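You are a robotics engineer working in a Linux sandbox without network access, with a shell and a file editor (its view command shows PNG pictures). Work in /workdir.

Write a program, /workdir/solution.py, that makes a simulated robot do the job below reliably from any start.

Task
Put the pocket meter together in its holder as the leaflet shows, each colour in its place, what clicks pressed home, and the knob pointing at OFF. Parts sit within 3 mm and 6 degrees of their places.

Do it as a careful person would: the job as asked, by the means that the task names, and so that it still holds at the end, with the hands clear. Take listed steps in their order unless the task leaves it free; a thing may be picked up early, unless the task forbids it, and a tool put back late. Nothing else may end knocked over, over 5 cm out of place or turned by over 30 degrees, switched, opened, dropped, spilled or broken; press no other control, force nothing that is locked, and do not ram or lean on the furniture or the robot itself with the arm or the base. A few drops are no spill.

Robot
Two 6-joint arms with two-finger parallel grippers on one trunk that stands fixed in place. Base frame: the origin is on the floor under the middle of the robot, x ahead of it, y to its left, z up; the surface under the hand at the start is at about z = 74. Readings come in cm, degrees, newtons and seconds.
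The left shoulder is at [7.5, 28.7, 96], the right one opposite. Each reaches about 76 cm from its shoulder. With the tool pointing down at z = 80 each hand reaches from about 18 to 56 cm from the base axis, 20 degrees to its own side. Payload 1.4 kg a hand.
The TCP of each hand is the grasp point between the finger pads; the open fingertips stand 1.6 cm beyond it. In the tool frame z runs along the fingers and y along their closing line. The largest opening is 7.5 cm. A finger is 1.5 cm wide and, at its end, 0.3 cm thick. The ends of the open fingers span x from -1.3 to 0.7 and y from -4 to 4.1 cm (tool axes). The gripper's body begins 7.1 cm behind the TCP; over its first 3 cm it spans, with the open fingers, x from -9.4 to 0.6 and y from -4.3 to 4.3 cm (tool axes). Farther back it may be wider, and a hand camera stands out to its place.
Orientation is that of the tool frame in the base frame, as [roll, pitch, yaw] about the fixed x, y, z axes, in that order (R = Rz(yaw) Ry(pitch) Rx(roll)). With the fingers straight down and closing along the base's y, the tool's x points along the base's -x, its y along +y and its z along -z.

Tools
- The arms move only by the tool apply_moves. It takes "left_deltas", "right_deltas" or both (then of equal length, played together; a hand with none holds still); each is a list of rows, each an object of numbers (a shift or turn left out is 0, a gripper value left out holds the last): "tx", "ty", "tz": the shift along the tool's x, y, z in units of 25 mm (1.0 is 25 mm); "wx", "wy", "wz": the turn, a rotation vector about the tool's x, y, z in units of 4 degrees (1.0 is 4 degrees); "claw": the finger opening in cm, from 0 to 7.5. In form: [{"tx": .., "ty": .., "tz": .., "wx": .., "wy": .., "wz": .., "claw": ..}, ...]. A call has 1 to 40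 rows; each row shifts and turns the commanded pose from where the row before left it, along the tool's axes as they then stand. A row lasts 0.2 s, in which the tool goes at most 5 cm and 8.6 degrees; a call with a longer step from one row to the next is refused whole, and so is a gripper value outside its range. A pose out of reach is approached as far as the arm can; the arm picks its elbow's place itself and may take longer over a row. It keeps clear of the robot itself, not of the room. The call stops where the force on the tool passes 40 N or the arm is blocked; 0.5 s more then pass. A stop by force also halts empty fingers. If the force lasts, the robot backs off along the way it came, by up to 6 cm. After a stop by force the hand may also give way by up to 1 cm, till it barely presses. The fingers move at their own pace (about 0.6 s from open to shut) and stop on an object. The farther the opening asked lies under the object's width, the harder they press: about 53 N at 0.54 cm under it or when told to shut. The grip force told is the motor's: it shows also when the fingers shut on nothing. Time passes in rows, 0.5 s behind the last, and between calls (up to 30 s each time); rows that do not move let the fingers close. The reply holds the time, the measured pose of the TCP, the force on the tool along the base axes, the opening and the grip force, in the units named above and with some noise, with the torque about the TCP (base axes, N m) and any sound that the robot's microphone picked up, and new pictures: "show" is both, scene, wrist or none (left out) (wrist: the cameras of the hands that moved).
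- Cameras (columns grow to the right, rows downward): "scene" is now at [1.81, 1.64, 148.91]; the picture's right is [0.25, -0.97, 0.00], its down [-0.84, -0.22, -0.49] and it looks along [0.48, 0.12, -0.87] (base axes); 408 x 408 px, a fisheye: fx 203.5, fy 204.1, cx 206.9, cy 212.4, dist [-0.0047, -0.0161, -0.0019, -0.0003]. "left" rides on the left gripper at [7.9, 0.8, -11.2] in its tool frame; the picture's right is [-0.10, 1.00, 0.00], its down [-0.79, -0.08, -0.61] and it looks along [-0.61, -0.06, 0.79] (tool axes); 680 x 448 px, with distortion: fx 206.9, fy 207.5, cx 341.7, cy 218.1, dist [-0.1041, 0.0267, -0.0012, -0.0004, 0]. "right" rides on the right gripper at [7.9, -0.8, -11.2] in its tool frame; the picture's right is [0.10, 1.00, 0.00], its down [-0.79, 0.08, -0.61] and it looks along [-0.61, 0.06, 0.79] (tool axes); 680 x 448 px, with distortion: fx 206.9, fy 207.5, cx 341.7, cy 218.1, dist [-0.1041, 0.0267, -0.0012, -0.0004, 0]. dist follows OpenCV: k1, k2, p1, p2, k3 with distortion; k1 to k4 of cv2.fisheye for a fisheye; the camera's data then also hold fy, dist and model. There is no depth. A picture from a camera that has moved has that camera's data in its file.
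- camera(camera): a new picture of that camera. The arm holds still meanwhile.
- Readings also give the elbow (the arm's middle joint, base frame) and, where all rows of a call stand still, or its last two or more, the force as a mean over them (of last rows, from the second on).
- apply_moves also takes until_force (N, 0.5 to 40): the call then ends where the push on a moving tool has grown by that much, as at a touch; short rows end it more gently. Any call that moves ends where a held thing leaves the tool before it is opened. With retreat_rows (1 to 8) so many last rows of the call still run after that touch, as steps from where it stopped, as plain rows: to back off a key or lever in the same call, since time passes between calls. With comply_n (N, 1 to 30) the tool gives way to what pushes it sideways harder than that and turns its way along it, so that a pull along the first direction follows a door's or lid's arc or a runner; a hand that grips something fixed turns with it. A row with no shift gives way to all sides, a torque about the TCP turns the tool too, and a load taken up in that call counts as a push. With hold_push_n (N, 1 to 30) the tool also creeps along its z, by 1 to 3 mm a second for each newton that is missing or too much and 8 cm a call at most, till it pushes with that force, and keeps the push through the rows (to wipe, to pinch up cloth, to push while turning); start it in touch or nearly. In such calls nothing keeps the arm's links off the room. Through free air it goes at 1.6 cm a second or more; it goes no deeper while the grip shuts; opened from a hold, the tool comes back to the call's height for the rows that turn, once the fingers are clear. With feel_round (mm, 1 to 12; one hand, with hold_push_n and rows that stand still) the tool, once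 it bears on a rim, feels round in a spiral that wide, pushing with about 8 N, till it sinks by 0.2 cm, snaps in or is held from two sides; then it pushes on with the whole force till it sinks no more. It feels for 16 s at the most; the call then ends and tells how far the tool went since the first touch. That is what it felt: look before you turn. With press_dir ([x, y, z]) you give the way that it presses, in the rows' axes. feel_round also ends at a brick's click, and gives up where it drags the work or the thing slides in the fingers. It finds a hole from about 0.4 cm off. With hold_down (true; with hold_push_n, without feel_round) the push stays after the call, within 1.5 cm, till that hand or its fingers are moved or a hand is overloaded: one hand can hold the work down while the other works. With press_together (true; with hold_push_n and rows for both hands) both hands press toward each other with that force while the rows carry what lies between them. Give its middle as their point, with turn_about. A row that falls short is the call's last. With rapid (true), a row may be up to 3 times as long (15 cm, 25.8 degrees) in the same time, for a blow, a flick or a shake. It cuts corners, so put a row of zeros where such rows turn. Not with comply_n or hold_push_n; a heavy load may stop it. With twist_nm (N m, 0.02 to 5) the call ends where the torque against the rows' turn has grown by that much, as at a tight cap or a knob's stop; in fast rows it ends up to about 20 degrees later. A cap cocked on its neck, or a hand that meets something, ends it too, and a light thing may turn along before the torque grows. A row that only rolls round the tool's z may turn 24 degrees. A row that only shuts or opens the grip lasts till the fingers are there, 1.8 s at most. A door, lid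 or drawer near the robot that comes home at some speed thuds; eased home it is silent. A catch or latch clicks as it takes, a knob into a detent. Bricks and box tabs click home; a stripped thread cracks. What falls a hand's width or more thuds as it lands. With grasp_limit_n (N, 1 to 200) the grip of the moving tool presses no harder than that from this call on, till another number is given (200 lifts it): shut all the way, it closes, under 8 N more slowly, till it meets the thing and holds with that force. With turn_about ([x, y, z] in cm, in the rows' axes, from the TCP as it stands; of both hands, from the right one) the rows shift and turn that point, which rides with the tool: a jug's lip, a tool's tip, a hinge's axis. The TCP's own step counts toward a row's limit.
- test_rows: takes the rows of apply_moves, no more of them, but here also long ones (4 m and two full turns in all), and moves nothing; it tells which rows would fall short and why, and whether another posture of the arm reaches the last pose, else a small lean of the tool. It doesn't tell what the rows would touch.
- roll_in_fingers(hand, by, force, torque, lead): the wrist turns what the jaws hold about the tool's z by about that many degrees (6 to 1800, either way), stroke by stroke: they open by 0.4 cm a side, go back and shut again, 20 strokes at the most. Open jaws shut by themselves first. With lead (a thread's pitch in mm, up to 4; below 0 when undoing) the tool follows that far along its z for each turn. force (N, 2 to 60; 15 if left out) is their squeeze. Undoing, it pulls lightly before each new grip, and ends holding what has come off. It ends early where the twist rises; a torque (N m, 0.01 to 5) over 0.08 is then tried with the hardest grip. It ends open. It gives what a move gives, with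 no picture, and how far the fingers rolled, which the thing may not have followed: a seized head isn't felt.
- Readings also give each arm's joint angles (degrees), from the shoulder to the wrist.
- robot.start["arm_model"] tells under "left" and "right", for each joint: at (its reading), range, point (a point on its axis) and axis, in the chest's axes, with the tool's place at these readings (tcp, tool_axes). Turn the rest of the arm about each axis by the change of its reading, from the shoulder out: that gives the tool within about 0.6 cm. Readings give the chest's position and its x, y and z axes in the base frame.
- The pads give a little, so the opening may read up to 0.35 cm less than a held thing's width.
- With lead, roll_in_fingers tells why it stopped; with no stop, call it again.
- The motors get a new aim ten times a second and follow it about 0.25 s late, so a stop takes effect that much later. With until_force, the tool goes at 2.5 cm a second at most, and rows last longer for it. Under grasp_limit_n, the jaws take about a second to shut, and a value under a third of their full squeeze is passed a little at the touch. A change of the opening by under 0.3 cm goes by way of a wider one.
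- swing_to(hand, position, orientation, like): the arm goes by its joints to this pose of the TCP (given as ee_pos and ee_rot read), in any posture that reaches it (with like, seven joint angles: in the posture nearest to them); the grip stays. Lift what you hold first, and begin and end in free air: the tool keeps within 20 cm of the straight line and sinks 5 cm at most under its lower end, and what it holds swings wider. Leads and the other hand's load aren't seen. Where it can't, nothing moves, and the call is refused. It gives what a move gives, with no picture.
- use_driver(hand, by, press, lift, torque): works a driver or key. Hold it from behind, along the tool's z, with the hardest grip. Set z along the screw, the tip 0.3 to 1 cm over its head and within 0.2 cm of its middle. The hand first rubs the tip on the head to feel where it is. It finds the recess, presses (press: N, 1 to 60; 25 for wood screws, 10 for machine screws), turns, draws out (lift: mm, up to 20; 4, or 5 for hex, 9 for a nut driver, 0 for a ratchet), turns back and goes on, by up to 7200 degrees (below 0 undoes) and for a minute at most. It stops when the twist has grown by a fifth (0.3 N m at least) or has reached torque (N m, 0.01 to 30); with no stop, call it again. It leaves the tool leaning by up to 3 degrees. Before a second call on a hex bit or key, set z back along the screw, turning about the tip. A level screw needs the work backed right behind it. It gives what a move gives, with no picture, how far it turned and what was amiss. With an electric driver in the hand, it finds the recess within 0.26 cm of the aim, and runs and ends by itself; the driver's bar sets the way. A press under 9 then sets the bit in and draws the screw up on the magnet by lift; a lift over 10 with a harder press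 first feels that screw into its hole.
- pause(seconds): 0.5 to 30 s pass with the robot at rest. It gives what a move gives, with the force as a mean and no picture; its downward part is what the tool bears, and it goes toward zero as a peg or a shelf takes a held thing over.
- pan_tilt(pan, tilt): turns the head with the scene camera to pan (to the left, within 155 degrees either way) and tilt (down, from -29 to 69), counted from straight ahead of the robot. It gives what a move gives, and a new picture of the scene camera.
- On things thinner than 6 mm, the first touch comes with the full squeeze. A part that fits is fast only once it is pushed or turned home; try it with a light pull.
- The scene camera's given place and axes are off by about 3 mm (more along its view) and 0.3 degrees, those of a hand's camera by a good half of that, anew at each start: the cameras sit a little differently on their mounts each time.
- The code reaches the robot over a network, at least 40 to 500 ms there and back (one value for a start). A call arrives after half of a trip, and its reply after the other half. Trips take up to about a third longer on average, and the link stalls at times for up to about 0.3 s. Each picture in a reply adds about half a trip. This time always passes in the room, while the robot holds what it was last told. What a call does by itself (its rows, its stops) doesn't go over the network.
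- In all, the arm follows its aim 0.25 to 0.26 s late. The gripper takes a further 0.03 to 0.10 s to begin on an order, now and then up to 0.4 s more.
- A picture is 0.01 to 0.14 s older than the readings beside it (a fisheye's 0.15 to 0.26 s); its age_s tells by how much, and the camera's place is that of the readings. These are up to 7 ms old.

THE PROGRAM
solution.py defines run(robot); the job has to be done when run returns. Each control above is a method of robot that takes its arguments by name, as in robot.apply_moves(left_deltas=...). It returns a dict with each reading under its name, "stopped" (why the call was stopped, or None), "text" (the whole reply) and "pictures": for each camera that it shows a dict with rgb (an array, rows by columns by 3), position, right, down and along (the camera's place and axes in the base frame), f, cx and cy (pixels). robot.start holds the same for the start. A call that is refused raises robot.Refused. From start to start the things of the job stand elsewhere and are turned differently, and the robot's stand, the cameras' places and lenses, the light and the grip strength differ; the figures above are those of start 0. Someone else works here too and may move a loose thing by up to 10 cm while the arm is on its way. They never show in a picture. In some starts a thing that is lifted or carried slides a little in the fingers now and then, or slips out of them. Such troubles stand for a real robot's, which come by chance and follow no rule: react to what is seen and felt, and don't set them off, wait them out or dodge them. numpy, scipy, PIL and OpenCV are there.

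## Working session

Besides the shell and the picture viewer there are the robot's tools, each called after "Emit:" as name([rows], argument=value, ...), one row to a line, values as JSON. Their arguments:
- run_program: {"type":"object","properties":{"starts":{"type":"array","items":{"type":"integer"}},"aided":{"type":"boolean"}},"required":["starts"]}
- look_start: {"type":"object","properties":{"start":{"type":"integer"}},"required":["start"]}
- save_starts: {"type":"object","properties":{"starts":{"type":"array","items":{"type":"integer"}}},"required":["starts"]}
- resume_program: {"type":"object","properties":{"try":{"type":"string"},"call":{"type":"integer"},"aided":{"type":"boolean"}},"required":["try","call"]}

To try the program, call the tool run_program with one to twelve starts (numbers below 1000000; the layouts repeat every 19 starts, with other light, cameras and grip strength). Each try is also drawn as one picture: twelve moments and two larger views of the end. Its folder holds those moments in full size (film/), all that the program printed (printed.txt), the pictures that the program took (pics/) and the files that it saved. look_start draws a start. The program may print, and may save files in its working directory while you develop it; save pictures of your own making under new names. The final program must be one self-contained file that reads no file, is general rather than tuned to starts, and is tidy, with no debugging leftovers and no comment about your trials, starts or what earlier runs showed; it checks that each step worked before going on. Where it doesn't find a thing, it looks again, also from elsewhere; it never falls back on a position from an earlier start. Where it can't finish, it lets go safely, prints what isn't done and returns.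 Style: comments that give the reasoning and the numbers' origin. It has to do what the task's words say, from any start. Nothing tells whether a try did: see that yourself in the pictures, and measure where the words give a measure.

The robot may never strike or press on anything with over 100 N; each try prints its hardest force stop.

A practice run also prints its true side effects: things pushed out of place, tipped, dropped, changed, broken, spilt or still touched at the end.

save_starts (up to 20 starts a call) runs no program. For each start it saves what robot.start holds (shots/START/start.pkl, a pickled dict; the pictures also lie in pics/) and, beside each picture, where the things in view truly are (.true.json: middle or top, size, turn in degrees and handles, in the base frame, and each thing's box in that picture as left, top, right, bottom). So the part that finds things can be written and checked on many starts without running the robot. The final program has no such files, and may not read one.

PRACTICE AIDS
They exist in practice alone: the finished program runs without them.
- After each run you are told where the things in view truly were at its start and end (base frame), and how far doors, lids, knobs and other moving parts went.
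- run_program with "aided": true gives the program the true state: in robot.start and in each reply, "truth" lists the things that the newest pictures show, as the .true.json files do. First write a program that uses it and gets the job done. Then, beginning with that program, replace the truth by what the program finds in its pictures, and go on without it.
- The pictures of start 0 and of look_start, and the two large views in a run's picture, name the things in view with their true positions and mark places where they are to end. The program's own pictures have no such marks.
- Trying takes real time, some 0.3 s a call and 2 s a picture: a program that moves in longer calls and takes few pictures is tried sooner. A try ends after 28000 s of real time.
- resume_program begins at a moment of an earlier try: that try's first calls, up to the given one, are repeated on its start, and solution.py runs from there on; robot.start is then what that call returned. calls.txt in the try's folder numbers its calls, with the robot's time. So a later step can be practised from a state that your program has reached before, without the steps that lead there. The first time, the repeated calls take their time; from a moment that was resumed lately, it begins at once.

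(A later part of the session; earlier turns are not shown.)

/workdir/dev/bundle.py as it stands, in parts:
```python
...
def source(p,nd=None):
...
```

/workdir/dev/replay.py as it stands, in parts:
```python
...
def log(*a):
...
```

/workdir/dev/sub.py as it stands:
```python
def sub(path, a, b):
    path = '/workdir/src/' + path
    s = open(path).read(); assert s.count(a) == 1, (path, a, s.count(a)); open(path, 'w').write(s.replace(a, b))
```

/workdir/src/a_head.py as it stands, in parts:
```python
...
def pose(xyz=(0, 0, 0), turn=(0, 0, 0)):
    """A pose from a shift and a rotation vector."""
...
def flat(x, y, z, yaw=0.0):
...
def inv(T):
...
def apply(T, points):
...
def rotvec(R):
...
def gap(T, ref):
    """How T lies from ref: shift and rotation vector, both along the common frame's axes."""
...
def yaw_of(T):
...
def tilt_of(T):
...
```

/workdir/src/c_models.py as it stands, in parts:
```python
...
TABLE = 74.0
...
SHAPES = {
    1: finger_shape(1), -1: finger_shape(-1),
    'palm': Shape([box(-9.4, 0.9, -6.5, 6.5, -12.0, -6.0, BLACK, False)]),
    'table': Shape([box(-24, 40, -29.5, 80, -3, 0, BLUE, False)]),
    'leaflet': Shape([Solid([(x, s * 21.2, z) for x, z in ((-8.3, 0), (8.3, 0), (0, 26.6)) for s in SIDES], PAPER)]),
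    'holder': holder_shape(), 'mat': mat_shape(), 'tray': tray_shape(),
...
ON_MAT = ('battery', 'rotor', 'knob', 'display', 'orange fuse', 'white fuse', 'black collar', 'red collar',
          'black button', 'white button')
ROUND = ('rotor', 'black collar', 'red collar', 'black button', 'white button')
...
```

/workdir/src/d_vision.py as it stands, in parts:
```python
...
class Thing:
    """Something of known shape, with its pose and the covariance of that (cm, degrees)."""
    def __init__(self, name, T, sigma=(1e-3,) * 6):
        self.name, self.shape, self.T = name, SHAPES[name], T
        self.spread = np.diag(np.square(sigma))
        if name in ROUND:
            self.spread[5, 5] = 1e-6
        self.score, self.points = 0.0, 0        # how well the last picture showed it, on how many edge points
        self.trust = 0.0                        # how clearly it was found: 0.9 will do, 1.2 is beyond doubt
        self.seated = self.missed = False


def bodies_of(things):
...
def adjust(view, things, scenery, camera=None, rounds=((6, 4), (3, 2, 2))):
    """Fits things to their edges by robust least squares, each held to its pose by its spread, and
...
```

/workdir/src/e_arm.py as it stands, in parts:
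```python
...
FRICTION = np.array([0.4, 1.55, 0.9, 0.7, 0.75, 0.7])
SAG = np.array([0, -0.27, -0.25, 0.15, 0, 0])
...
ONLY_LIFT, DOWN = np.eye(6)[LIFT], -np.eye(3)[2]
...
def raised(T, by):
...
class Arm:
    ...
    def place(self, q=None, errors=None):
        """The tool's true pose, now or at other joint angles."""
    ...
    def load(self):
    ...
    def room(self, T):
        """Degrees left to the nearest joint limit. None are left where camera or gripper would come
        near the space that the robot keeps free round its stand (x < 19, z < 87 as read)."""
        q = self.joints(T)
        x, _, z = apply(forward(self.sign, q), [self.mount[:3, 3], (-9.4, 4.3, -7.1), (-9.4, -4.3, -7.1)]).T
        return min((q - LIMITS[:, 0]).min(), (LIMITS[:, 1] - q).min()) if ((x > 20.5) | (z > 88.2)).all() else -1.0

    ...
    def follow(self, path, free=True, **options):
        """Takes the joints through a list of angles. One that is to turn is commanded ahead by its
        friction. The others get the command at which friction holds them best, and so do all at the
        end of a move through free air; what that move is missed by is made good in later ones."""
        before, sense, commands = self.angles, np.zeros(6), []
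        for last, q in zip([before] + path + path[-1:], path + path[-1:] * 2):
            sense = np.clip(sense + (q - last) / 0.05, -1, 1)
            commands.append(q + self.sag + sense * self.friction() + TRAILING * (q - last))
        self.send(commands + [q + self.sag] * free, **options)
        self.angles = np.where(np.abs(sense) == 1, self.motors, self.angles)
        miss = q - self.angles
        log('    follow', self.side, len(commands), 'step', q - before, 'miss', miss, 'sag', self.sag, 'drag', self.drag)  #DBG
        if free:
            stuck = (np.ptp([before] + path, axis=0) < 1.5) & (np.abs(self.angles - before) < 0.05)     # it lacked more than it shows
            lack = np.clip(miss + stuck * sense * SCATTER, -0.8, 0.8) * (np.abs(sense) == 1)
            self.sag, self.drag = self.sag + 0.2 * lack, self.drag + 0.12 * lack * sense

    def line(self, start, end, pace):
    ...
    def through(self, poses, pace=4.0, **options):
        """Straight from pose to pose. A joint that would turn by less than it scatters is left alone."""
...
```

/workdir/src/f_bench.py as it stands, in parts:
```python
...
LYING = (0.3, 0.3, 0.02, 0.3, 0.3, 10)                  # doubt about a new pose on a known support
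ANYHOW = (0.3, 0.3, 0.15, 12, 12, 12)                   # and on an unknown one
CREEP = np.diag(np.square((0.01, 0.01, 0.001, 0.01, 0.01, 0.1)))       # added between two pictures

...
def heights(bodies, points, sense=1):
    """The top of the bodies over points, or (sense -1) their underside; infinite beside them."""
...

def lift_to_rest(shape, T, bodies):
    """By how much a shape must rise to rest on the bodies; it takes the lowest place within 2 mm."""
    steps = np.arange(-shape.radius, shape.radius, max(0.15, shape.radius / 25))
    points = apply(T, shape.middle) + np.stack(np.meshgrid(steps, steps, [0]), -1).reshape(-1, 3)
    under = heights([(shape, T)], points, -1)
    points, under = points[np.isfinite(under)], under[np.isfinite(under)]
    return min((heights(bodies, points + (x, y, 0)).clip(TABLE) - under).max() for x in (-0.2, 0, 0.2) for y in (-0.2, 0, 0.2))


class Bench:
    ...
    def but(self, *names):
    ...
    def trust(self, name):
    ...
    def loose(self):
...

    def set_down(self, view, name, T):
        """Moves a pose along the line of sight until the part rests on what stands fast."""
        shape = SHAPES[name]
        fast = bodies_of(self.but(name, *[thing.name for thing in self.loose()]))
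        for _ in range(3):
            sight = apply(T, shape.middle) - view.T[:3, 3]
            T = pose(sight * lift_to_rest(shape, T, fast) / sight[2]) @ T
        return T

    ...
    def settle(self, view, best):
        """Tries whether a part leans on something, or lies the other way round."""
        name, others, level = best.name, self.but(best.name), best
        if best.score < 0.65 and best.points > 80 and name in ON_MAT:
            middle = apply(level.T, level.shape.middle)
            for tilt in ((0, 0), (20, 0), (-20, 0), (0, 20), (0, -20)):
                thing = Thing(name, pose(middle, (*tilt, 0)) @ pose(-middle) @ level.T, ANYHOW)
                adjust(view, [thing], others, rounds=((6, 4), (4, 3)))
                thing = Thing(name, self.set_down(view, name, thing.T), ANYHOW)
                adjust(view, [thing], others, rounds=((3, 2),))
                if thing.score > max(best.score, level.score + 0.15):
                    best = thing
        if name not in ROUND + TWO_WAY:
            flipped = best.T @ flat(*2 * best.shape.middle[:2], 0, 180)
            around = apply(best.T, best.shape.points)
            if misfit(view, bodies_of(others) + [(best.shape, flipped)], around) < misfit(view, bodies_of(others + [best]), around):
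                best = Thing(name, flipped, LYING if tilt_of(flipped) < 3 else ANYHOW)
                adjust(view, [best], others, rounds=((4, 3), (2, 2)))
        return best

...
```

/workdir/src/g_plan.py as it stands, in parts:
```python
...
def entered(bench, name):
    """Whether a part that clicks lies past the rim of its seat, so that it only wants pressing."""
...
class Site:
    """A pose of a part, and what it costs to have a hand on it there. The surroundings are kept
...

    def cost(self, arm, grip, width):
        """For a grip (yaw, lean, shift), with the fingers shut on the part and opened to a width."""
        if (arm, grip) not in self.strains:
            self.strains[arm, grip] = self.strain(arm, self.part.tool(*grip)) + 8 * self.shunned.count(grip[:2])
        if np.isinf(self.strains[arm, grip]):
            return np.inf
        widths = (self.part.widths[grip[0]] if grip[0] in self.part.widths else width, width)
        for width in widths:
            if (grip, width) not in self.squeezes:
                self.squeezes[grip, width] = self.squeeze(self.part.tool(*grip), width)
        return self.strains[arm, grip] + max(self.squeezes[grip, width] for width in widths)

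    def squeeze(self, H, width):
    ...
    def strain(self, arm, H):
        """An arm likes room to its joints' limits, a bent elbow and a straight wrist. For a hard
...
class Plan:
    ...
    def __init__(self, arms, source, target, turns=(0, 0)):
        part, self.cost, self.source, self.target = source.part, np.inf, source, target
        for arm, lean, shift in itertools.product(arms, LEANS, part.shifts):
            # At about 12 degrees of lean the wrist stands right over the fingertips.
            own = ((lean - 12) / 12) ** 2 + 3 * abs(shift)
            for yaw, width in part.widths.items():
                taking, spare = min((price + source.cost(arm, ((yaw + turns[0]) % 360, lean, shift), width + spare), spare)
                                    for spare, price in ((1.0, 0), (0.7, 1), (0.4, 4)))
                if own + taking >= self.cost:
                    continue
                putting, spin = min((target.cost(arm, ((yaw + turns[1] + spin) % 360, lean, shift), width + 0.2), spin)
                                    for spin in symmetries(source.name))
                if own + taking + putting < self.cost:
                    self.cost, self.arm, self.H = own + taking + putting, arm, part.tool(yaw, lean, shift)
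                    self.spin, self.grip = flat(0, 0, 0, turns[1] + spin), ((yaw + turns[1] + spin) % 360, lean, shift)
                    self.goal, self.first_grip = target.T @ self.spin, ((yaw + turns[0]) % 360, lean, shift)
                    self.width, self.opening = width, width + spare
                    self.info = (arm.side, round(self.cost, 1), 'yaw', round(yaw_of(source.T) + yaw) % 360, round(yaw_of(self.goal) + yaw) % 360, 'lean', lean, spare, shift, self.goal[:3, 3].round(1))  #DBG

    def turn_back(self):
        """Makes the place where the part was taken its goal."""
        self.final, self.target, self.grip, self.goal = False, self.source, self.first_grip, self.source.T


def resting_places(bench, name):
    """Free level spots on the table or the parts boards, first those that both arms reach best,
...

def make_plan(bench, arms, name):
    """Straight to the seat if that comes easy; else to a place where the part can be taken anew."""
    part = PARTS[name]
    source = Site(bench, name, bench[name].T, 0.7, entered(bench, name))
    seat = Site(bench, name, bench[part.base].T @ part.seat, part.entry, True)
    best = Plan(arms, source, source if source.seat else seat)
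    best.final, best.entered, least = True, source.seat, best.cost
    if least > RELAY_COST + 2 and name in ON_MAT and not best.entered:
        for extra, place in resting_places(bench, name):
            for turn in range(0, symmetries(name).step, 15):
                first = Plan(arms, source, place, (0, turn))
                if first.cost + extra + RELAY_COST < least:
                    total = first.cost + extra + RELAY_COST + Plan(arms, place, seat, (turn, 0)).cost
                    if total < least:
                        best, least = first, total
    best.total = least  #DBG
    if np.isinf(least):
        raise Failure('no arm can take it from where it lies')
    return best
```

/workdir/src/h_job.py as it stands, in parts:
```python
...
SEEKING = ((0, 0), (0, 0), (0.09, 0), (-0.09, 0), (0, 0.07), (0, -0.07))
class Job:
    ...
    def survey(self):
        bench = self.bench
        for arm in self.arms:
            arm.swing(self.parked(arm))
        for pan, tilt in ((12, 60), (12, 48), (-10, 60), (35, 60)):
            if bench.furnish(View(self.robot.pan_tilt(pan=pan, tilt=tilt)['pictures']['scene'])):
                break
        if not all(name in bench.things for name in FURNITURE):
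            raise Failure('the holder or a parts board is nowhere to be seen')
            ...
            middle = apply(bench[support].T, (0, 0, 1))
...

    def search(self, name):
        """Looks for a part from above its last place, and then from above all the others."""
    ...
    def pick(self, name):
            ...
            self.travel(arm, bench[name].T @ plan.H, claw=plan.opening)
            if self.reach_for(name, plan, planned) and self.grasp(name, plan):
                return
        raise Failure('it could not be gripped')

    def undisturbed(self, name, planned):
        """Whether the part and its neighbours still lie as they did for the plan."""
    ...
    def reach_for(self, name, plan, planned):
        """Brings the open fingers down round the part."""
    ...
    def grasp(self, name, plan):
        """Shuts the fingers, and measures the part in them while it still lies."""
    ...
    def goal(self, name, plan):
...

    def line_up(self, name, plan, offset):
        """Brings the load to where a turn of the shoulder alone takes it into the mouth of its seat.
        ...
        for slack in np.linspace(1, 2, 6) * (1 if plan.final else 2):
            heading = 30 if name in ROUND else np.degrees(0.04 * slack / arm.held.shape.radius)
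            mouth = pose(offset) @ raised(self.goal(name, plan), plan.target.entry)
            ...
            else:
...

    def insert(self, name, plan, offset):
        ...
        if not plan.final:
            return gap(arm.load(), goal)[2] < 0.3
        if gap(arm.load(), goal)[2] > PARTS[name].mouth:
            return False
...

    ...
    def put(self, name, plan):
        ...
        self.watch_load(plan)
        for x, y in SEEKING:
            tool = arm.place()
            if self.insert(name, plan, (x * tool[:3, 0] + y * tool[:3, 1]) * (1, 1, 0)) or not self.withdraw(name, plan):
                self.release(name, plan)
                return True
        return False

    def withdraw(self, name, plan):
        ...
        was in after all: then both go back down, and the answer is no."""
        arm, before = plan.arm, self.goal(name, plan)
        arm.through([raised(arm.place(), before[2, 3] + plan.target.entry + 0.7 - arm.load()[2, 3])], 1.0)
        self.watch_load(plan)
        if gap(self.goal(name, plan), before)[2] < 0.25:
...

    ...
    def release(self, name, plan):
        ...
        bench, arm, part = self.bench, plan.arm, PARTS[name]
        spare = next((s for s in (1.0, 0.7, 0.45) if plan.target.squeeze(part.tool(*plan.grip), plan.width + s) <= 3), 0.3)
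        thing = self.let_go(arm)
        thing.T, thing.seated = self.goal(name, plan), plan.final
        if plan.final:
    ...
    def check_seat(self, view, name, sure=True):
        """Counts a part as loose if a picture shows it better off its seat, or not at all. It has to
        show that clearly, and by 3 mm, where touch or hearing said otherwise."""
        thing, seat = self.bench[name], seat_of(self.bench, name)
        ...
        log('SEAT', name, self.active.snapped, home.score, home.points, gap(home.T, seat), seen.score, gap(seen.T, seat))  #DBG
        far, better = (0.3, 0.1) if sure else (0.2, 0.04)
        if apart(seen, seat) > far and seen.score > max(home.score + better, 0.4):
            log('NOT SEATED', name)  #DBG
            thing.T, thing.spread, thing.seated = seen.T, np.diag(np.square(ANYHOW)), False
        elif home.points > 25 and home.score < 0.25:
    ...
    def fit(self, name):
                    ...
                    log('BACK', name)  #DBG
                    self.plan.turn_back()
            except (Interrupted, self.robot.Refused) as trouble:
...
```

```bash
cd /workdir; export OMP_NUM_THREADS=1 OPENBLAS_NUM_THREADS=1; cat > /tmp/ed.py <<'EOF'
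exec(open('dev/sub.py').read())
sub('g_plan.py', '''    def cost(self, arm, grip, width):
        """For a grip (yaw, lean, shift), with the fingers shut on the part and opened to a width."""''', '''    def cost(self, arm, grip, *widths):
        """For a grip (yaw, lean, shift), with the fingers at each of some openings."""''')
sub('g_plan.py', '''        widths = (self.part.widths[grip[0]] if grip[0] in self.part.widths else width, width)
''', '')
sub('g_plan.py', '''                taking, spare = min((price + source.cost(arm, ((yaw + turns[0]) % 360, lean, shift), width + spare), spare)
''', '''                grip = ((yaw + turns[0]) % 360, lean, shift)
                taking, spare = min((price + source.cost(arm, grip, width, width + spare), spare)
''')
sub('g_plan.py', '''                    self.spin, self.grip = flat(0, 0, 0, turns[1] + spin), ((yaw + turns[1] + spin) % 360, lean, shift)
                    self.goal, self.first_grip = target.T @ self.spin, ((yaw + turns[0]) % 360, lean, shift)
                    self.width, self.opening = width, width + spare
''', '''                    self.grip, self.spin = grip, flat(0, 0, 0, turns[1] + spin)
                    self.goal, self.width, self.opening = target.T @ self.spin, width, width + spare
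''')
sub('g_plan.py', '''    def turn_back(self):
        """Makes the place where the part was taken its goal."""
        self.final, self.target, self.grip, self.goal = False, self.source, self.first_grip, self.source.T
''', '''    def set_aside(self, bench):
        """Makes its goal a level spot that suits the grip as it has come to be, or else the part's old place."""
        choices = [(50, self.source, np.eye(4))]
        for (extra, site), turn in itertools.product(resting_places(bench, self.source.name), range(0, 360, 15)):
            spin = flat(0, 0, 0, turn)
            H = spin @ inv(self.arm.grip)
            choices.append((extra + site.strain(self.arm, H) + site.squeeze(H, self.width + 0.5), site, spin))
        _, self.target, self.spin = min(choices, key=lambda choice: choice[0])
        self.final, self.goal = False, self.target.T @ self.spin
''')
sub('g_plan.py', '''def make_plan(bench, arms, name):
    """Straight to the seat if that comes easy; else to a place where the part can be taken anew."""
''', '''def make_plan(bench, arms, name, shunned=()):
    """Straight to the seat if that comes easy; else to a place where the part can be taken anew.
    shunned: the (yaw, lean) of grips that have failed on it."""
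''')
sub('g_plan.py', '''    source = Site(bench, name, bench[name].T, 0.7, entered(bench, name))
''', '''    source = Site(bench, name, bench[name].T, 0.7, entered(bench, name))
    source.shunned = shunned
''')
sub('h_job.py', '''        bench = self.bench
        for _ in range(6):
            if not bench.trust(name):
                self.search(name)
            plan = self.plan = make_plan(bench, self.arms, name)
''', '''        bench, shunned = self.bench, []
        for _ in range(7):
            if not bench.trust(name):
                self.search(name)
            plan = self.plan = make_plan(bench, self.arms, name, shunned)
''')
sub('h_job.py', '''            if self.reach_for(name, plan, planned) and self.grasp(name, plan):
                return
''', '''            if self.reach_for(name, plan, planned) and self.grasp(name, plan):
                return
            if self.undisturbed(name, planned):
                shunned.append(plan.grip[:2])
''')
sub('h_job.py', "self.plan.turn_back()", "self.plan.set_aside(self.bench)")
sub('h_job.py', '''        spare = next((s for s in (1.0, 0.7, 0.45) if plan.target.squeeze(part.tool(*plan.grip), plan.width + s) <= 3), 0.3)
''', '''        H = inv(plan.target.T) @ pose(gap(self.goal(name, plan), arm.load())[:3]) @ arm.place()
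        spare = next((s for s in (1.0, 0.7, 0.45) if plan.target.squeeze(H, plan.width + s) <= 3), 0.3)
''')
# 4 reach with the actual grip
sub('h_job.py', '''    def line_up(self, name, plan, offset):''', '''    def within_reach(self, name, plan):
        """Whether the arm still gets to the goal; a part that has turned in the fingers may forbid it."""
        return plan.arm.room(self.goal(name, plan) @ inv(plan.arm.grip)) > -2

    def line_up(self, name, plan, offset):''')
sub('h_job.py', '''            heading = 30 if name in ROUND else np.degrees''', '''            if not self.within_reach(name, plan):
                return False
            heading = 30 if name in ROUND else np.degrees''')
sub('h_job.py', '''        for x, y in SEEKING:
            tool = arm.place()
''', '''        for x, y in SEEKING:
            if not self.within_reach(name, plan):
                break
            tool = arm.place()
''')
sub('h_job.py', '''        arm, before = plan.arm, self.goal(name, plan)
        arm.through([raised(arm.place(), before[2, 3] + plan.target.entry + 0.7 - arm.load()[2, 3])], 1.0)
''', '''        arm, before = plan.arm, self.goal(name, plan)
        arm.through([raised(arm.place(), max(0, before[2, 3] + plan.target.entry + 0.7 - arm.load()[2, 3]))], 1.0)
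''')
sub('h_job.py', "            return gap(arm.load(), goal)[2] < 0.3\n", "            return gap(arm.load(), goal)[2] < 0.45\n")
sub('e_arm.py', "if ((x > 20.5) | (z > 88.2)).all() else -1.0", "if ((x > 20.5) | (z > 88.2)).all() else -5.0")
# 5 bounded learning
sub('e_arm.py', '''        if free:
            stuck =''', '''        if free and np.abs(miss).max() < 2.5:       # a greater miss is no matter of friction
            stuck =''')
sub('e_arm.py', '''            self.sag, self.drag = self.sag + 0.2 * lack, self.drag + 0.12 * lack * sense
''', '''            self.sag = np.clip(self.sag + 0.2 * lack, SAG - 1, SAG + 1)
            self.drag = np.clip(self.drag + 0.12 * lack * sense, -0.6 * FRICTION, FRICTION)
''')
# 6 clicked
sub('d_vision.py', "self.seated = self.missed = False", "self.seated = self.clicked = self.missed = False")
sub('h_job.py', "thing.T, thing.seated = self.goal(name, plan), plan.final", "thing.T, thing.seated, thing.clicked = self.goal(name, plan), plan.final, arm.snapped")
sub('h_job.py', '''        show that clearly, and by 3 mm, where touch or hearing said otherwise."""''', '''        show that clearly where touch said otherwise, and by 3 mm; after a click by twice that."""''')
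sub('h_job.py', "far, better = (0.3, 0.1) if sure else (0.2, 0.04)", "far, better = (0.6, 0.1) if thing.clicked else (0.3, 0.1) if sure else (0.2, 0.04)")
# 3 leaning
sub('f_bench.py', '''ANYHOW = (0.3, 0.3, 0.15, 12, 12, 12)                   # and on an unknown one
''', '''LEANING = (0.3, 0.3, 0.1, 2.5, 2.5, 10)                 # and on an uneven one
''')
sub('f_bench.py', '''def lift_to_rest(shape, T, bodies):
    """By how much a shape must rise to rest on the bodies; it takes the lowest place within 2 mm."""
    steps = np.arange(-shape.radius, shape.radius, max(0.15, shape.radius / 25))
    points = apply(T, shape.middle) + np.stack(np.meshgrid(steps, steps, [0]), -1).reshape(-1, 3)
    under = heights([(shape, T)], points, -1)
    points, under = points[np.isfinite(under)], under[np.isfinite(under)]
    return min((heights(bodies, points + (x, y, 0)).clip(TABLE) - under).max() for x in (-0.2, 0, 0.2) for y in (-0.2, 0, 0.2))
''', '''def underside(shape, T):
    steps = np.arange(-shape.radius, shape.radius, max(0.15, shape.radius / 25))
    points = apply(T, shape.middle) + np.stack(np.meshgrid(steps, steps, [0]), -1).reshape(-1, 3)
    points[:, 2] = heights([(shape, T)], points, -1)
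    return points[np.isfinite(points[:, 2])]


def lift_to_rest(shape, T, bodies):
    """By how much a shape must rise to rest on the bodies; it takes the lowest place within 2 mm."""
    points = underside(shape, T)
    return min((heights(bodies, points + (x, y, 0)).clip(TABLE) - points[:, 2]).max()
               for x in (-0.2, 0, 0.2) for y in (-0.2, 0, 0.2))


def tip_to_rest(shape, T, bodies):
    """A pose tipped as weight tips the shape on the bodies: till it lies on that facet of their
    convex hull which is under its middle."""
    points, middle = underside(shape, T), apply(T, shape.middle)
    points[:, 2] = heights(bodies, points).clip(TABLE) - points[:, 2]
    facets = ConvexHull(np.vstack([points, np.r_[middle[:2], points[:, 2].min() - 1]])).equations
    facets = facets[facets[:, 2] > 0.5]
    normal = facets[np.argmax((facets[:, :2] @ middle[:2] + facets[:, 3]) / facets[:, 2]), :3]
    return pose(middle, np.degrees(np.cross(normal, DOWN))) @ pose(-middle) @ T
''')
sub('f_bench.py', '''    def set_down(self, view, name, T):
        """Moves a pose along the line of sight until the part rests on what stands fast."""
        shape = SHAPES[name]
        fast = bodies_of(self.but(name, *[thing.name for thing in self.loose()]))
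''', '''    def set_down(self, view, name, T, tipping=False):
        """Moves a pose along the line of sight until the part rests on what stands fast."""
        shape = SHAPES[name]
        fast = bodies_of(self.but(name, *[thing.name for thing in self.loose()]))
        T = tip_to_rest(shape, T, fast) if tipping else T
''')
sub('f_bench.py', '''        name, others, level = best.name, self.but(best.name), best
        if best.score < 0.65 and best.points > 80 and name in ON_MAT:
            middle = apply(level.T, level.shape.middle)
            for tilt in ((0, 0), (20, 0), (-20, 0), (0, 20), (0, -20)):
                thing = Thing(name, pose(middle, (*tilt, 0)) @ pose(-middle) @ level.T, ANYHOW)
                adjust(view, [thing], others, rounds=((6, 4), (4, 3)))
                thing = Thing(name, self.set_down(view, name, thing.T), ANYHOW)
                adjust(view, [thing], others, rounds=((3, 2),))
                if thing.score > max(best.score, level.score + 0.15):
                    best = thing
''', '''        name, others, thing = best.name, self.but(best.name), best
        if name in ON_MAT and best.points > 60 and (best.score < 0.7 or tilt_of(best.T) > 3):
            for reaches in ((6, 4), (4, 3), (3, 2)):
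                thing = Thing(name, self.set_down(view, name, thing.T, tipping=True), LEANING)
                adjust(view, [thing], others, rounds=(reaches,))
            log('  tipped', name, best.score, thing.score, tilt_of(thing.T), rotvec(thing.T @ flat(0, 0, 0, -yaw_of(thing.T))), apply(thing.T, thing.shape.middle))  #DBG
            if thing.score > best.score + (0.1 if tilt_of(best.T) < 3 else -0.1):
                best = thing
''')
s=open('src/f_bench.py').read(); s=s.replace("else ANYHOW","else LEANING"); open('src/f_bench.py','w').write(s)
s=open('src/h_job.py').read(); s=s.replace("np.square(ANYHOW)","np.square(LEANING)"); open('src/h_job.py','w').write(s)
EOF
python /tmp/ed.py; grep -n ANYHOW src/*.py; for r in 028_start163 026_start154; do UPTO=18 python dev/replay.py $r 'display' 0; done; grep -h "display" runs/026_start154/log.txt | head -3 | cut -c1-200
```

```text
16  tipped display .43 .54 9.65 [ 9.574 -1.183 . ] [ 51.172 -25.133 76.035]
16 find display merit .29 score .54 183 [ 51.186 -25.018 75.35 ] 9.8 9.65 [[.29, .43], [.28, .18], [.27, .12], [.26, .35], [.25, .23]]
AssertionError((18, 'camera', 'camera'))
028_start163 6
12  tipped display .55 .68 13.76 [ 6.925 11.891 -. ] [ 41.839 -15.743 75.985]
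12 find display merit .29 score .68 172 [ 41.696 -15.659 75.31 ] 109.77 13.76 [[.29, .55], [.23, .44], [.22, .35], [.22, .34], [.21, .11]]
14  tipped display .56 .71 13.88 [ 5.603 12.697 -. ] [ 41.879 -15.755 75.973]
14 find display merit .21 score .71 116 [ 41.727 -15.688 75.298] 108.95 13.88 [[.23, .46], [.22, .36], [.21, .56]]
16  tipped display .46 .63 14.95 [ 7.458 12.958 . ] [ 41.816 -15.729 75.974]
16 find display merit .31 score .63 186 [ 41.661 -15.64 75.302] 108.71 14.95 [[.31, .46], [.3, .45], [.3, .32], [.25, .31], [.23, .28]]
AssertionError((18, 'camera', 'camera'))
026_start154 6
[12 31s cpu17] find display merit 0.29 score 0.71 171 [ 41.7  -15.58  75.37] 109.25 15.31 [[0.29, 0.54], [0.23, 0.46], [0.22, 0.34], [0.22, 0.34], [0.21, 0.11]]
[14 43s cpu22] find display merit 0.21 score 0.75 142 [ 40.84 -15.88  75.72] 103.19 22.41 [[0.23, 0.46], [0.22, 0.37], [0.21, 0.57]]
[16 48s cpu25] find display merit 0.31 score 0.46 209 [ 41.5  -15.92  75.56] 101.3 0.03 [[0.31, 0.46], [0.3, 0.45], [0.3, 0.32], [0.24, 0.33], [0.24, 0.35]]
```

```bash
cd /workdir && ls && wc -l src/*.py && cat dev/mk.sh && cat dev/cfg.json && ls runs 2>/dev/null | tail -5; ls -d */ | head -30
```

```text
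__pycache__
dev
old
pics
runs
shots
solution.py
src
start0
   68 src/a_head.py
   83 src/b_solids.py
  166 src/c_models.py
  294 src/d_vision.py
  313 src/e_arm.py
  252 src/f_bench.py
  233 src/g_plan.py
  386 src/h_job.py
 1795 total
#!/bin/bash
# mk.sh extra.py : development build
cd /workdir; cat src/[a-z]_*.py dev/harness.py "$@" > solution.py; python -m py_compile solution.py && wc -l solution.py
{}
027_start177
028_start162
028_start163
028_start164
028_start166
__pycache__/
dev/
old/
pics/
runs/
shots/
src/
start0/
```

```bash
cd /workdir && cat src/a_head.py src/b_solids.py src/c_models.py
```

```text
import contextlib
import copy
import itertools
import re

import cv2
import numpy as np
from scipy.linalg import block_diag
from scipy.ndimage import gaussian_filter1d
from scipy.spatial import ConvexHull
from scipy.spatial.transform import Rotation


# ---------------------------------------------------------------- poses (4 x 4; cm and degrees)

def pose(xyz=(0, 0, 0), turn=(0, 0, 0)):
    """A pose from a shift and a rotation vector."""
    T = np.eye(4)
    T[:3, :3] = cv2.Rodrigues(np.radians(np.asarray(turn, float)))[0]
    T[:3, 3] = xyz
    return T


def flat(x, y, z, yaw=0.0):
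    return pose((x, y, z), (0, 0, yaw))


def inv(T):
    out = np.eye(4)
    out[:3, :3] = T[:3, :3].T
    out[:3, 3] = -T[:3, :3].T @ T[:3, 3]
    return out


def apply(T, points):
    return np.asarray(points, float) @ T[:3, :3].T + T[:3, 3]


def rotvec(R):
    return np.degrees(Rotation.from_matrix(R[:3, :3]).as_rotvec())


def gap(T, ref):
    """How T lies from ref: shift and rotation vector, both along the common frame's axes."""
    return np.r_[T[:3, 3] - ref[:3, 3], rotvec(T[:3, :3] @ ref[:3, :3].T)]


def nudge(T, step):
    """The inverse of gap: T shifted, and turned about its own origin."""
    out = pose(T[:3, 3] + step[:3], step[3:])
    out[:3, :3] = out[:3, :3] @ T[:3, :3]
    return out


def yaw_of(T):
    return np.degrees(np.arctan2(T[1, 0] - T[0, 1], T[0, 0] + T[1, 1]))


def tilt_of(T):
    return np.degrees(np.arccos(np.clip(T[2, 2], -1, 1)))


def wrap(angle, period=360.0):
    return (angle + period / 2) % period - period / 2


def norm(v):
    return float(np.linalg.norm(v))


# ---------------------------------------------------------------- shapes made of convex solids

class Solid:
    """The convex hull of some points, with a colour. A solid that is not `traced` only hides and
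    backs other things; its own edges are not used for measuring."""

    def __init__(self, points, colour, traced=True):
        self.points = np.asarray(points, float)
        self.colour = np.asarray(colour, float)
        hull = ConvexHull(self.points)
        self.planes = hull.equations[np.unique(hull.equations.round(5) + 0.0, axis=0, return_index=True)[1]]
        self.middle = (self.points.min(0) + self.points.max(0)) / 2
        self.radius = np.linalg.norm(self.points - self.middle, axis=1).max()
        normals = hull.equations[:, :3]
        self.edges = [np.r_[self.points[face[k - 1]], self.points[face[k - 2]], normals[i], normals[j]]
                      for i, face in enumerate(hull.simplices) for k, j in enumerate(hull.neighbors[i])
                      if traced and j > i and normals[i] @ normals[j] < 0.9995]


def box(x0, x1, y0, y1, z0, z1, colour, traced=True):
    return Solid([(x, y, z) for x in (x0, x1) for y in (y0, y1) for z in (z0, z1)], colour, traced)


def slab(x, y, long, wide, z0, z1, colour, traced=True):
    return box(x - long / 2, x + long / 2, y - wide / 2, y + wide / 2, z0, z1, colour, traced)


def round_(x, y, profile, colour, traced=True, frame=np.eye(4)):
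    """A solid of revolution about z from (diameter, height) pairs; 24 sides are round to 0.4 %."""
    a = np.radians(np.arange(0, 360, 15))
    rings = [np.c_[x + 0.503 * d * np.cos(a), y + 0.503 * d * np.sin(a), np.full(24, z)] for d, z in profile]
    return Solid(apply(frame, np.vstack(rings)), colour, traced)


def disc(x, y, diameter, z0, z1, colour, traced=True, frame=np.eye(4)):
    return round_(x, y, [(diameter, z0), (diameter, z1)], colour, traced, frame)


class Shape:
    def __init__(self, solids):
        self.solids = solids
        self.edges = np.array([e for s in solids for e in s.edges]).reshape(-1, 4, 3)
        self.owner = np.array([i for i, s in enumerate(solids) for _ in s.edges], int)  #DBG
        self.points = np.vstack([s.points for s in solids])
        self.size = np.ptp(self.points, axis=0)
        self.middle = self.points.min(0) + self.size / 2
        self.radius = np.linalg.norm(self.points - self.middle, axis=1).max()
        self.middles = np.array([s.middle for s in solids])
        self.radii = np.array([s.radius for s in solids])
        self.hull = Solid(self.points, (0, 0, 0), False).planes


def cast(bodies, eye, rays, shade=None):
    """Follows unit rays from the eye into (shape, pose) bodies: distance, colour and body hit.
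    shade tells for points on the first body what share of the light they get at most."""
    depth = np.full(len(rays), np.inf)
    colour = np.full((len(rays), 3), np.nan)
    which = np.full(len(rays), -1)
    for index, (shape, T) in enumerate(bodies):
        origin, local = apply(inv(T), eye), rays @ T[:3, :3]
        towards = shape.middles - origin
        reach = (towards ** 2).sum(1) - shape.radii ** 2
        near = towards @ local.T > np.where(reach > 0, np.sqrt(np.abs(reach)), -np.inf)[:, None]
        for solid, mask in zip(shape.solids, near):
            ids = np.flatnonzero(mask)
            if not len(ids):
                continue
            slope = solid.planes[:, :3] @ local[ids].T + 1e-12
            t = -(solid.planes[:, :3] @ origin + solid.planes[:, 3])[:, None] / slope
            entries = np.where(slope < 0, t, -np.inf)
            entry = entries.max(0)
            hit = (entry > 0) & (entry < np.where(slope > 0, t, np.inf).min(0)) & (entry < depth[ids])
            ids = ids[hit]
            up = solid.planes[entries[:, hit].argmax(0), :3] @ T[2, :3]
            # The light comes from above: upright faces show at about 0.6 of a level one's value.
            light = 0.6 + 0.4 * np.maximum(up, -0.3)
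            if shade and index == 0:
                light = np.minimum(light, shade(eye + rays[ids] * entry[hit, None]))
            colour[ids] = solid.colour * light[:, None]
            depth[ids], which[ids] = entry[hit], index
    return depth, colour, which


# ---------------------------------------------------------------- the things
# Sizes are those of the kit, measured in close pictures. Each thing's frame lies in the middle of
# its underside, with its axes as in the finished meter: x to the display's end, y to the left.

TABLE = 74.0
BLUE, GREY, SLATE, STEEL = (100, 124, 138), (144, 146, 142), (105, 110, 104), (165, 167, 170)
PURPLE, CREAM, GREEN, PALE_GREEN = (76, 63, 110), (200, 195, 177), (50, 118, 52), (140, 155, 131)
BLACK, WHITE, RED, ORANGE = (48, 49, 49), (222, 220, 216), (175, 50, 44), (213, 138, 58)
YELLOW, GOLD, BRASS, PAPER = (202, 160, 52), (170, 160, 85), (160, 145, 100), (250, 250, 240)
DULL_WHITE = (170, 170, 158)
SIDES = (-1, 1)
RING = (2.0, -5.55)
FILM = 0.004        # the thickness given to print and paint


def ring(x, y, outer, inner, z, colour, ground):
    return [disc(x, y, outer, z, z + FILM, colour), disc(x, y, inner, z, z + 1.5 * FILM, ground)]


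def bore(x, y, diameter, z, colour):
    """A hole, as the dark spot that it makes in the face at z."""
    return disc(x, y, diameter, z, z + 2 * FILM, 0.4 * np.array(colour))


def fence(x0, x1, half, thick, z0, z1, colour):
    """Four walls, given by their outer faces."""
    return [box(x0, x1, s * half, s * (half - thick), z0, z1, colour) for s in SIDES] \
        + [box(x, x + s * thick, -half, half, z0, z1, colour) for x, s in ((x0, 1), (x1, -1))]


def bevelled(x0, x1, y0, y1, z0, z1, bevel, colour):
    corners = [(x, y, z) for x in ((x0, 1), (x1, -1)) for y in ((y0, 1), (y1, -1)) for z in ((z0, 1), (z1, -1))]
    return Solid([[v + s * bevel * (k != free) for k, (v, s) in enumerate(corner)]
                  for corner in corners for free in range(3)], colour)


def holder_shape():
    """The holder with the back shell in it; its frame lies on the table."""
    plate, floor = 0.5, 0.81
    solids = [slab(0, 0, 18.12, 9.92, 0, plate, STEEL), slab(0, 0, 16.3, 5.9, plate, floor, PURPLE)]
    solids += fence(-8.2, 8.2, 3.0, 0.3, plate, 2.8, PURPLE)
    solids += fence(-7.9, 7.9, 2.7, 0.18, floor, 3.05, PURPLE)
    for s in SIDES:
        solids += [box(x0, x1, s * 3.05, s * 3.74, plate, 1.49, CREAM)
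                   for x0, x1 in ((-8.95, -6.24), (-1.2, 1.2), (6.24, 8.95))]
        solids += [box(s * 8.25, s * 8.95, y0, y1, plate, 1.49, CREAM)
                   for y0, y1 in ((-3.05, -1.44), (-0.8, 0.8), (1.44, 3.05))]
        solids += [box(x - 0.51, x + 0.51, s * 1.81, s * 2.6, floor, 2.62, PURPLE) for x in (-7.2, 1.4, 7.2)]
        solids += [box(x - 0.1, x + 0.1, s * 1.41, s * 2.6, floor, 1.49, PURPLE) for x in (-4.52, -1.48)]
        solids += [part for t in SIDES for part in ring(t * 5.24, s * 4.4, 0.77, 0.46, plate, BLACK, STEEL)]
        solids += [slab(-3.0 + s * 0.62, -2.04, 0.55, 0.45, floor, floor + FILM, CREAM)]
    solids += [slab(-3.0, 0.26, 2.32, 4.02, floor, floor + FILM, CREAM),
               slab(-3.0, 0.26, 2.32 - 0.25, 4.02 - 0.25, floor, floor + 2 * FILM, PURPLE)]
    return Shape(solids)


def board_shape():
    top = 0.16
    solids = [slab(0, 0, 15.33, 4.95, 0, top, GREEN),
              slab(-3.4, 0, 1.16, 0.63, top, 0.34, BLACK),
              round_(0.6, 0, [(0.68, top), (0.68, 1.0), (0.56, 1.11)], SLATE)]
    solids += fence(2.76, 5.63, 2.45, 0.17, top, 0.51, WHITE)
    for k, (outer, inner) in enumerate(((3.03, 2.74), (2.4, 2.13), (1.81, 1.48))):
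        solids += ring(0.6, 0, outer, inner, top + k * FILM, GOLD, GREEN)
    for s, colour in ((1, WHITE), (-1, ORANGE)):
        solids += [slab(6.6, s * 1.3, 0.94, 0.94, top, 0.91, BLACK),
                   disc(6.6, s * 1.3, 0.37, 0.91, 1.51, SLATE),
                   slab(-3.39, s * 1.3, 1.42, 1.23, top, top + FILM, colour),
                   disc(-6.58, s * 1.31, 0.56, top, 2.6, YELLOW), bore(-6.58, s * 1.31, 0.31, 2.6, BLACK)]
        for t in SIDES:
            x = -3.39 + t * 1.29
            solids += [slab(x, s * 1.3, 0.6, 0.71, top, 0.56, BRASS),
                       slab(-3.39 + t * 1.74, s * 1.3, 0.1, 0.59, top, 0.98, BRASS)]
            solids += [slab(x, s * 1.3 + u * 0.44, 0.6, 0.12, top, 1.12, BRASS) for u in SIDES]
    return Shape(solids)


def front_shape():
    top = 1.8
    solids = [slab(0, 0, 16.4, 6.0, 0, top, CREAM), bore(0.58, 0, 0.85, top, BLACK),
              box(3.35, 5.0, -1.85, 1.85, top, top + FILM, BLACK, False),
              disc(2.29, 0, 0.3, top, top + FILM, RED)]
    for s, colour in ((1, BLACK), (-1, RED)):
        solids += ring(-6.6, s * 1.3, 2.17, 1.72, top, colour, CREAM)
        solids += [bore(-6.6, s * 1.3, 0.85, top, BLACK), bore(6.58, s * 1.3, 1.19, top, BLACK)]
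    return Shape(solids)


def mat_shape():
    """The grey parts board, with the fuses' cradles and the ring that the knob stands in."""
    top = 0.8
    solids = [bevelled(-11.5, 11.5, -9.2, 9.2, -0.2, top, 0.13, GREY)]
    for x, y in itertools.product((-9.4, -7.0), (2.0, 6.0)):
        solids += [slab(x, y, 0.48, 1.16, top, top + 0.76, BLACK)]
        solids += [slab(x, y + s * 0.47, 0.44, 0.22, top, top + 1.17, BLACK, False) for s in SIDES]
    solids += [Solid([apply(flat(*RING, 0, a + b), (r, 0, z)) for b in (0, 30) for r in (0.52, 1.0) for z in (top, top + 0.76)],
                     BLACK) for a in range(0, 360, 30)]
    return Shape(solids)


def tray_shape():
    """The black parts board; the circuit board lies on two rails."""
    return Shape([bevelled(-10, 10, -7.6, 7.6, -0.2, 0.8, 0.13, BLACK)]
                 + [slab(s * 4.0, -4.5, 0.8, 4.0, 0.8, 1.8, BLACK, False) for s in SIDES])


def fuse_shape(colour):
    lying = pose((0, 0, 0.31), (0, 90, 0))
    return Shape([disc(0, 0, 0.6, -1.0, 1.0, colour, frame=lying)]
                 + [disc(0, 0, 0.6, s * 1.0, s * 1.6, STEEL, frame=lying) for s in SIDES])


def battery_shape():
    """Its terminals point to -y."""
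    return Shape([bevelled(-1.31, 1.31, -1.14, 2.45, 0, 1.68, 0.13, RED),
                  bevelled(-1.31, 1.31, -2.03, -1.14, 0, 1.68, 0.13, BLACK)]
                 + [disc(s * 0.6, 0, 0.58, 2.0, 2.45, STEEL, frame=pose((0, 0, 0.85), (90, 0, 0))) for s in SIDES])


def button_shape(colour):
    return Shape([round_(0, 0, [(1.08, 0), (1.08, 1.21), (0.81, 1.38)], colour)])


def collar_shape(colour):
    return Shape([disc(0, 0, 1.56, 0, 0.98, colour), bore(0, 0, 0.97, 0.98, colour)])


def knob_shape():
    """The arrow points along x."""
    top = 2.18
    return Shape([round_(0, 0, [(0.55, 0), (0.75, 0.12), (0.75, 0.68)], PURPLE), disc(0, 0, 2.88, 0.68, 1.08, PURPLE),
                  bevelled(-1.4, 1.4, -0.45, 0.45, 0.9, top, 0.17, PURPLE),
                  Solid([(x, y, z) for x, y in ((1.31, 0), (0.29, 0.29), (0.29, -0.29)) for z in (top, top + FILM)], WHITE)])


# A shut finger's sections at tip, knee and root, in the tool's frame: z, x from, x to, y from, y to.
FINGER = np.array([(1.5, -0.62, 0.59, 0.0, 0.27), (-1.14, -2.9, 0.57, 0.06, 0.75), (-5.99, -5.49, 0.53, 0.37, 2.81)])


def finger_shape(side):
    return Shape([Solid([(x, side * y, z) for z, x0, x1, y0, y1 in pair for x in (x0, x1) for y in (y0, y1)], BLACK)
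                  for pair in (FINGER[:2], FINGER[1:])])


SHAPES = {
    1: finger_shape(1), -1: finger_shape(-1),
    'palm': Shape([box(-9.4, 0.9, -6.5, 6.5, -12.0, -6.0, BLACK, False)]),
    'table': Shape([box(-24, 40, -29.5, 80, -3, 0, BLUE, False)]),
    'leaflet': Shape([Solid([(x, s * 21.2, z) for x, z in ((-8.3, 0), (8.3, 0), (0, 26.6)) for s in SIDES], PAPER)]),
    'holder': holder_shape(), 'mat': mat_shape(), 'tray': tray_shape(),
    'battery': battery_shape(), 'board': board_shape(), 'front shell': front_shape(), 'knob': knob_shape(),
    'white fuse': fuse_shape(WHITE), 'orange fuse': fuse_shape(ORANGE),
    'white button': button_shape(WHITE), 'black button': button_shape(BLACK),
    'black collar': collar_shape(BLACK), 'red collar': collar_shape(RED),
    'rotor': Shape([disc(0, 0, 3.17, 0, 0.36, YELLOW), disc(0, 0, 1.55, 0.36, 1.32, YELLOW), bore(0, 0, 0.97, 1.32, YELLOW)]),
    'display': Shape([slab(0, 0, 2.4, 4.4, 0, 1.16, DULL_WHITE), slab(0, 0, 2.26, 4.3, 1.16, 1.39, PALE_GREEN)]),
}
FURNITURE = ('holder', 'mat', 'tray')
ON_TRAY = ('board', 'front shell')
# Big things come first, so that a small one is not seen in a piece of a big one of its colour.
ON_MAT = ('battery', 'rotor', 'knob', 'display', 'orange fuse', 'white fuse', 'black collar', 'red collar',
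          'black button', 'white button')
ROUND = ('rotor', 'black collar', 'red collar', 'black button', 'white button')
TWO_WAY = ('display', 'orange fuse', 'white fuse')      # the same after half a turn
```

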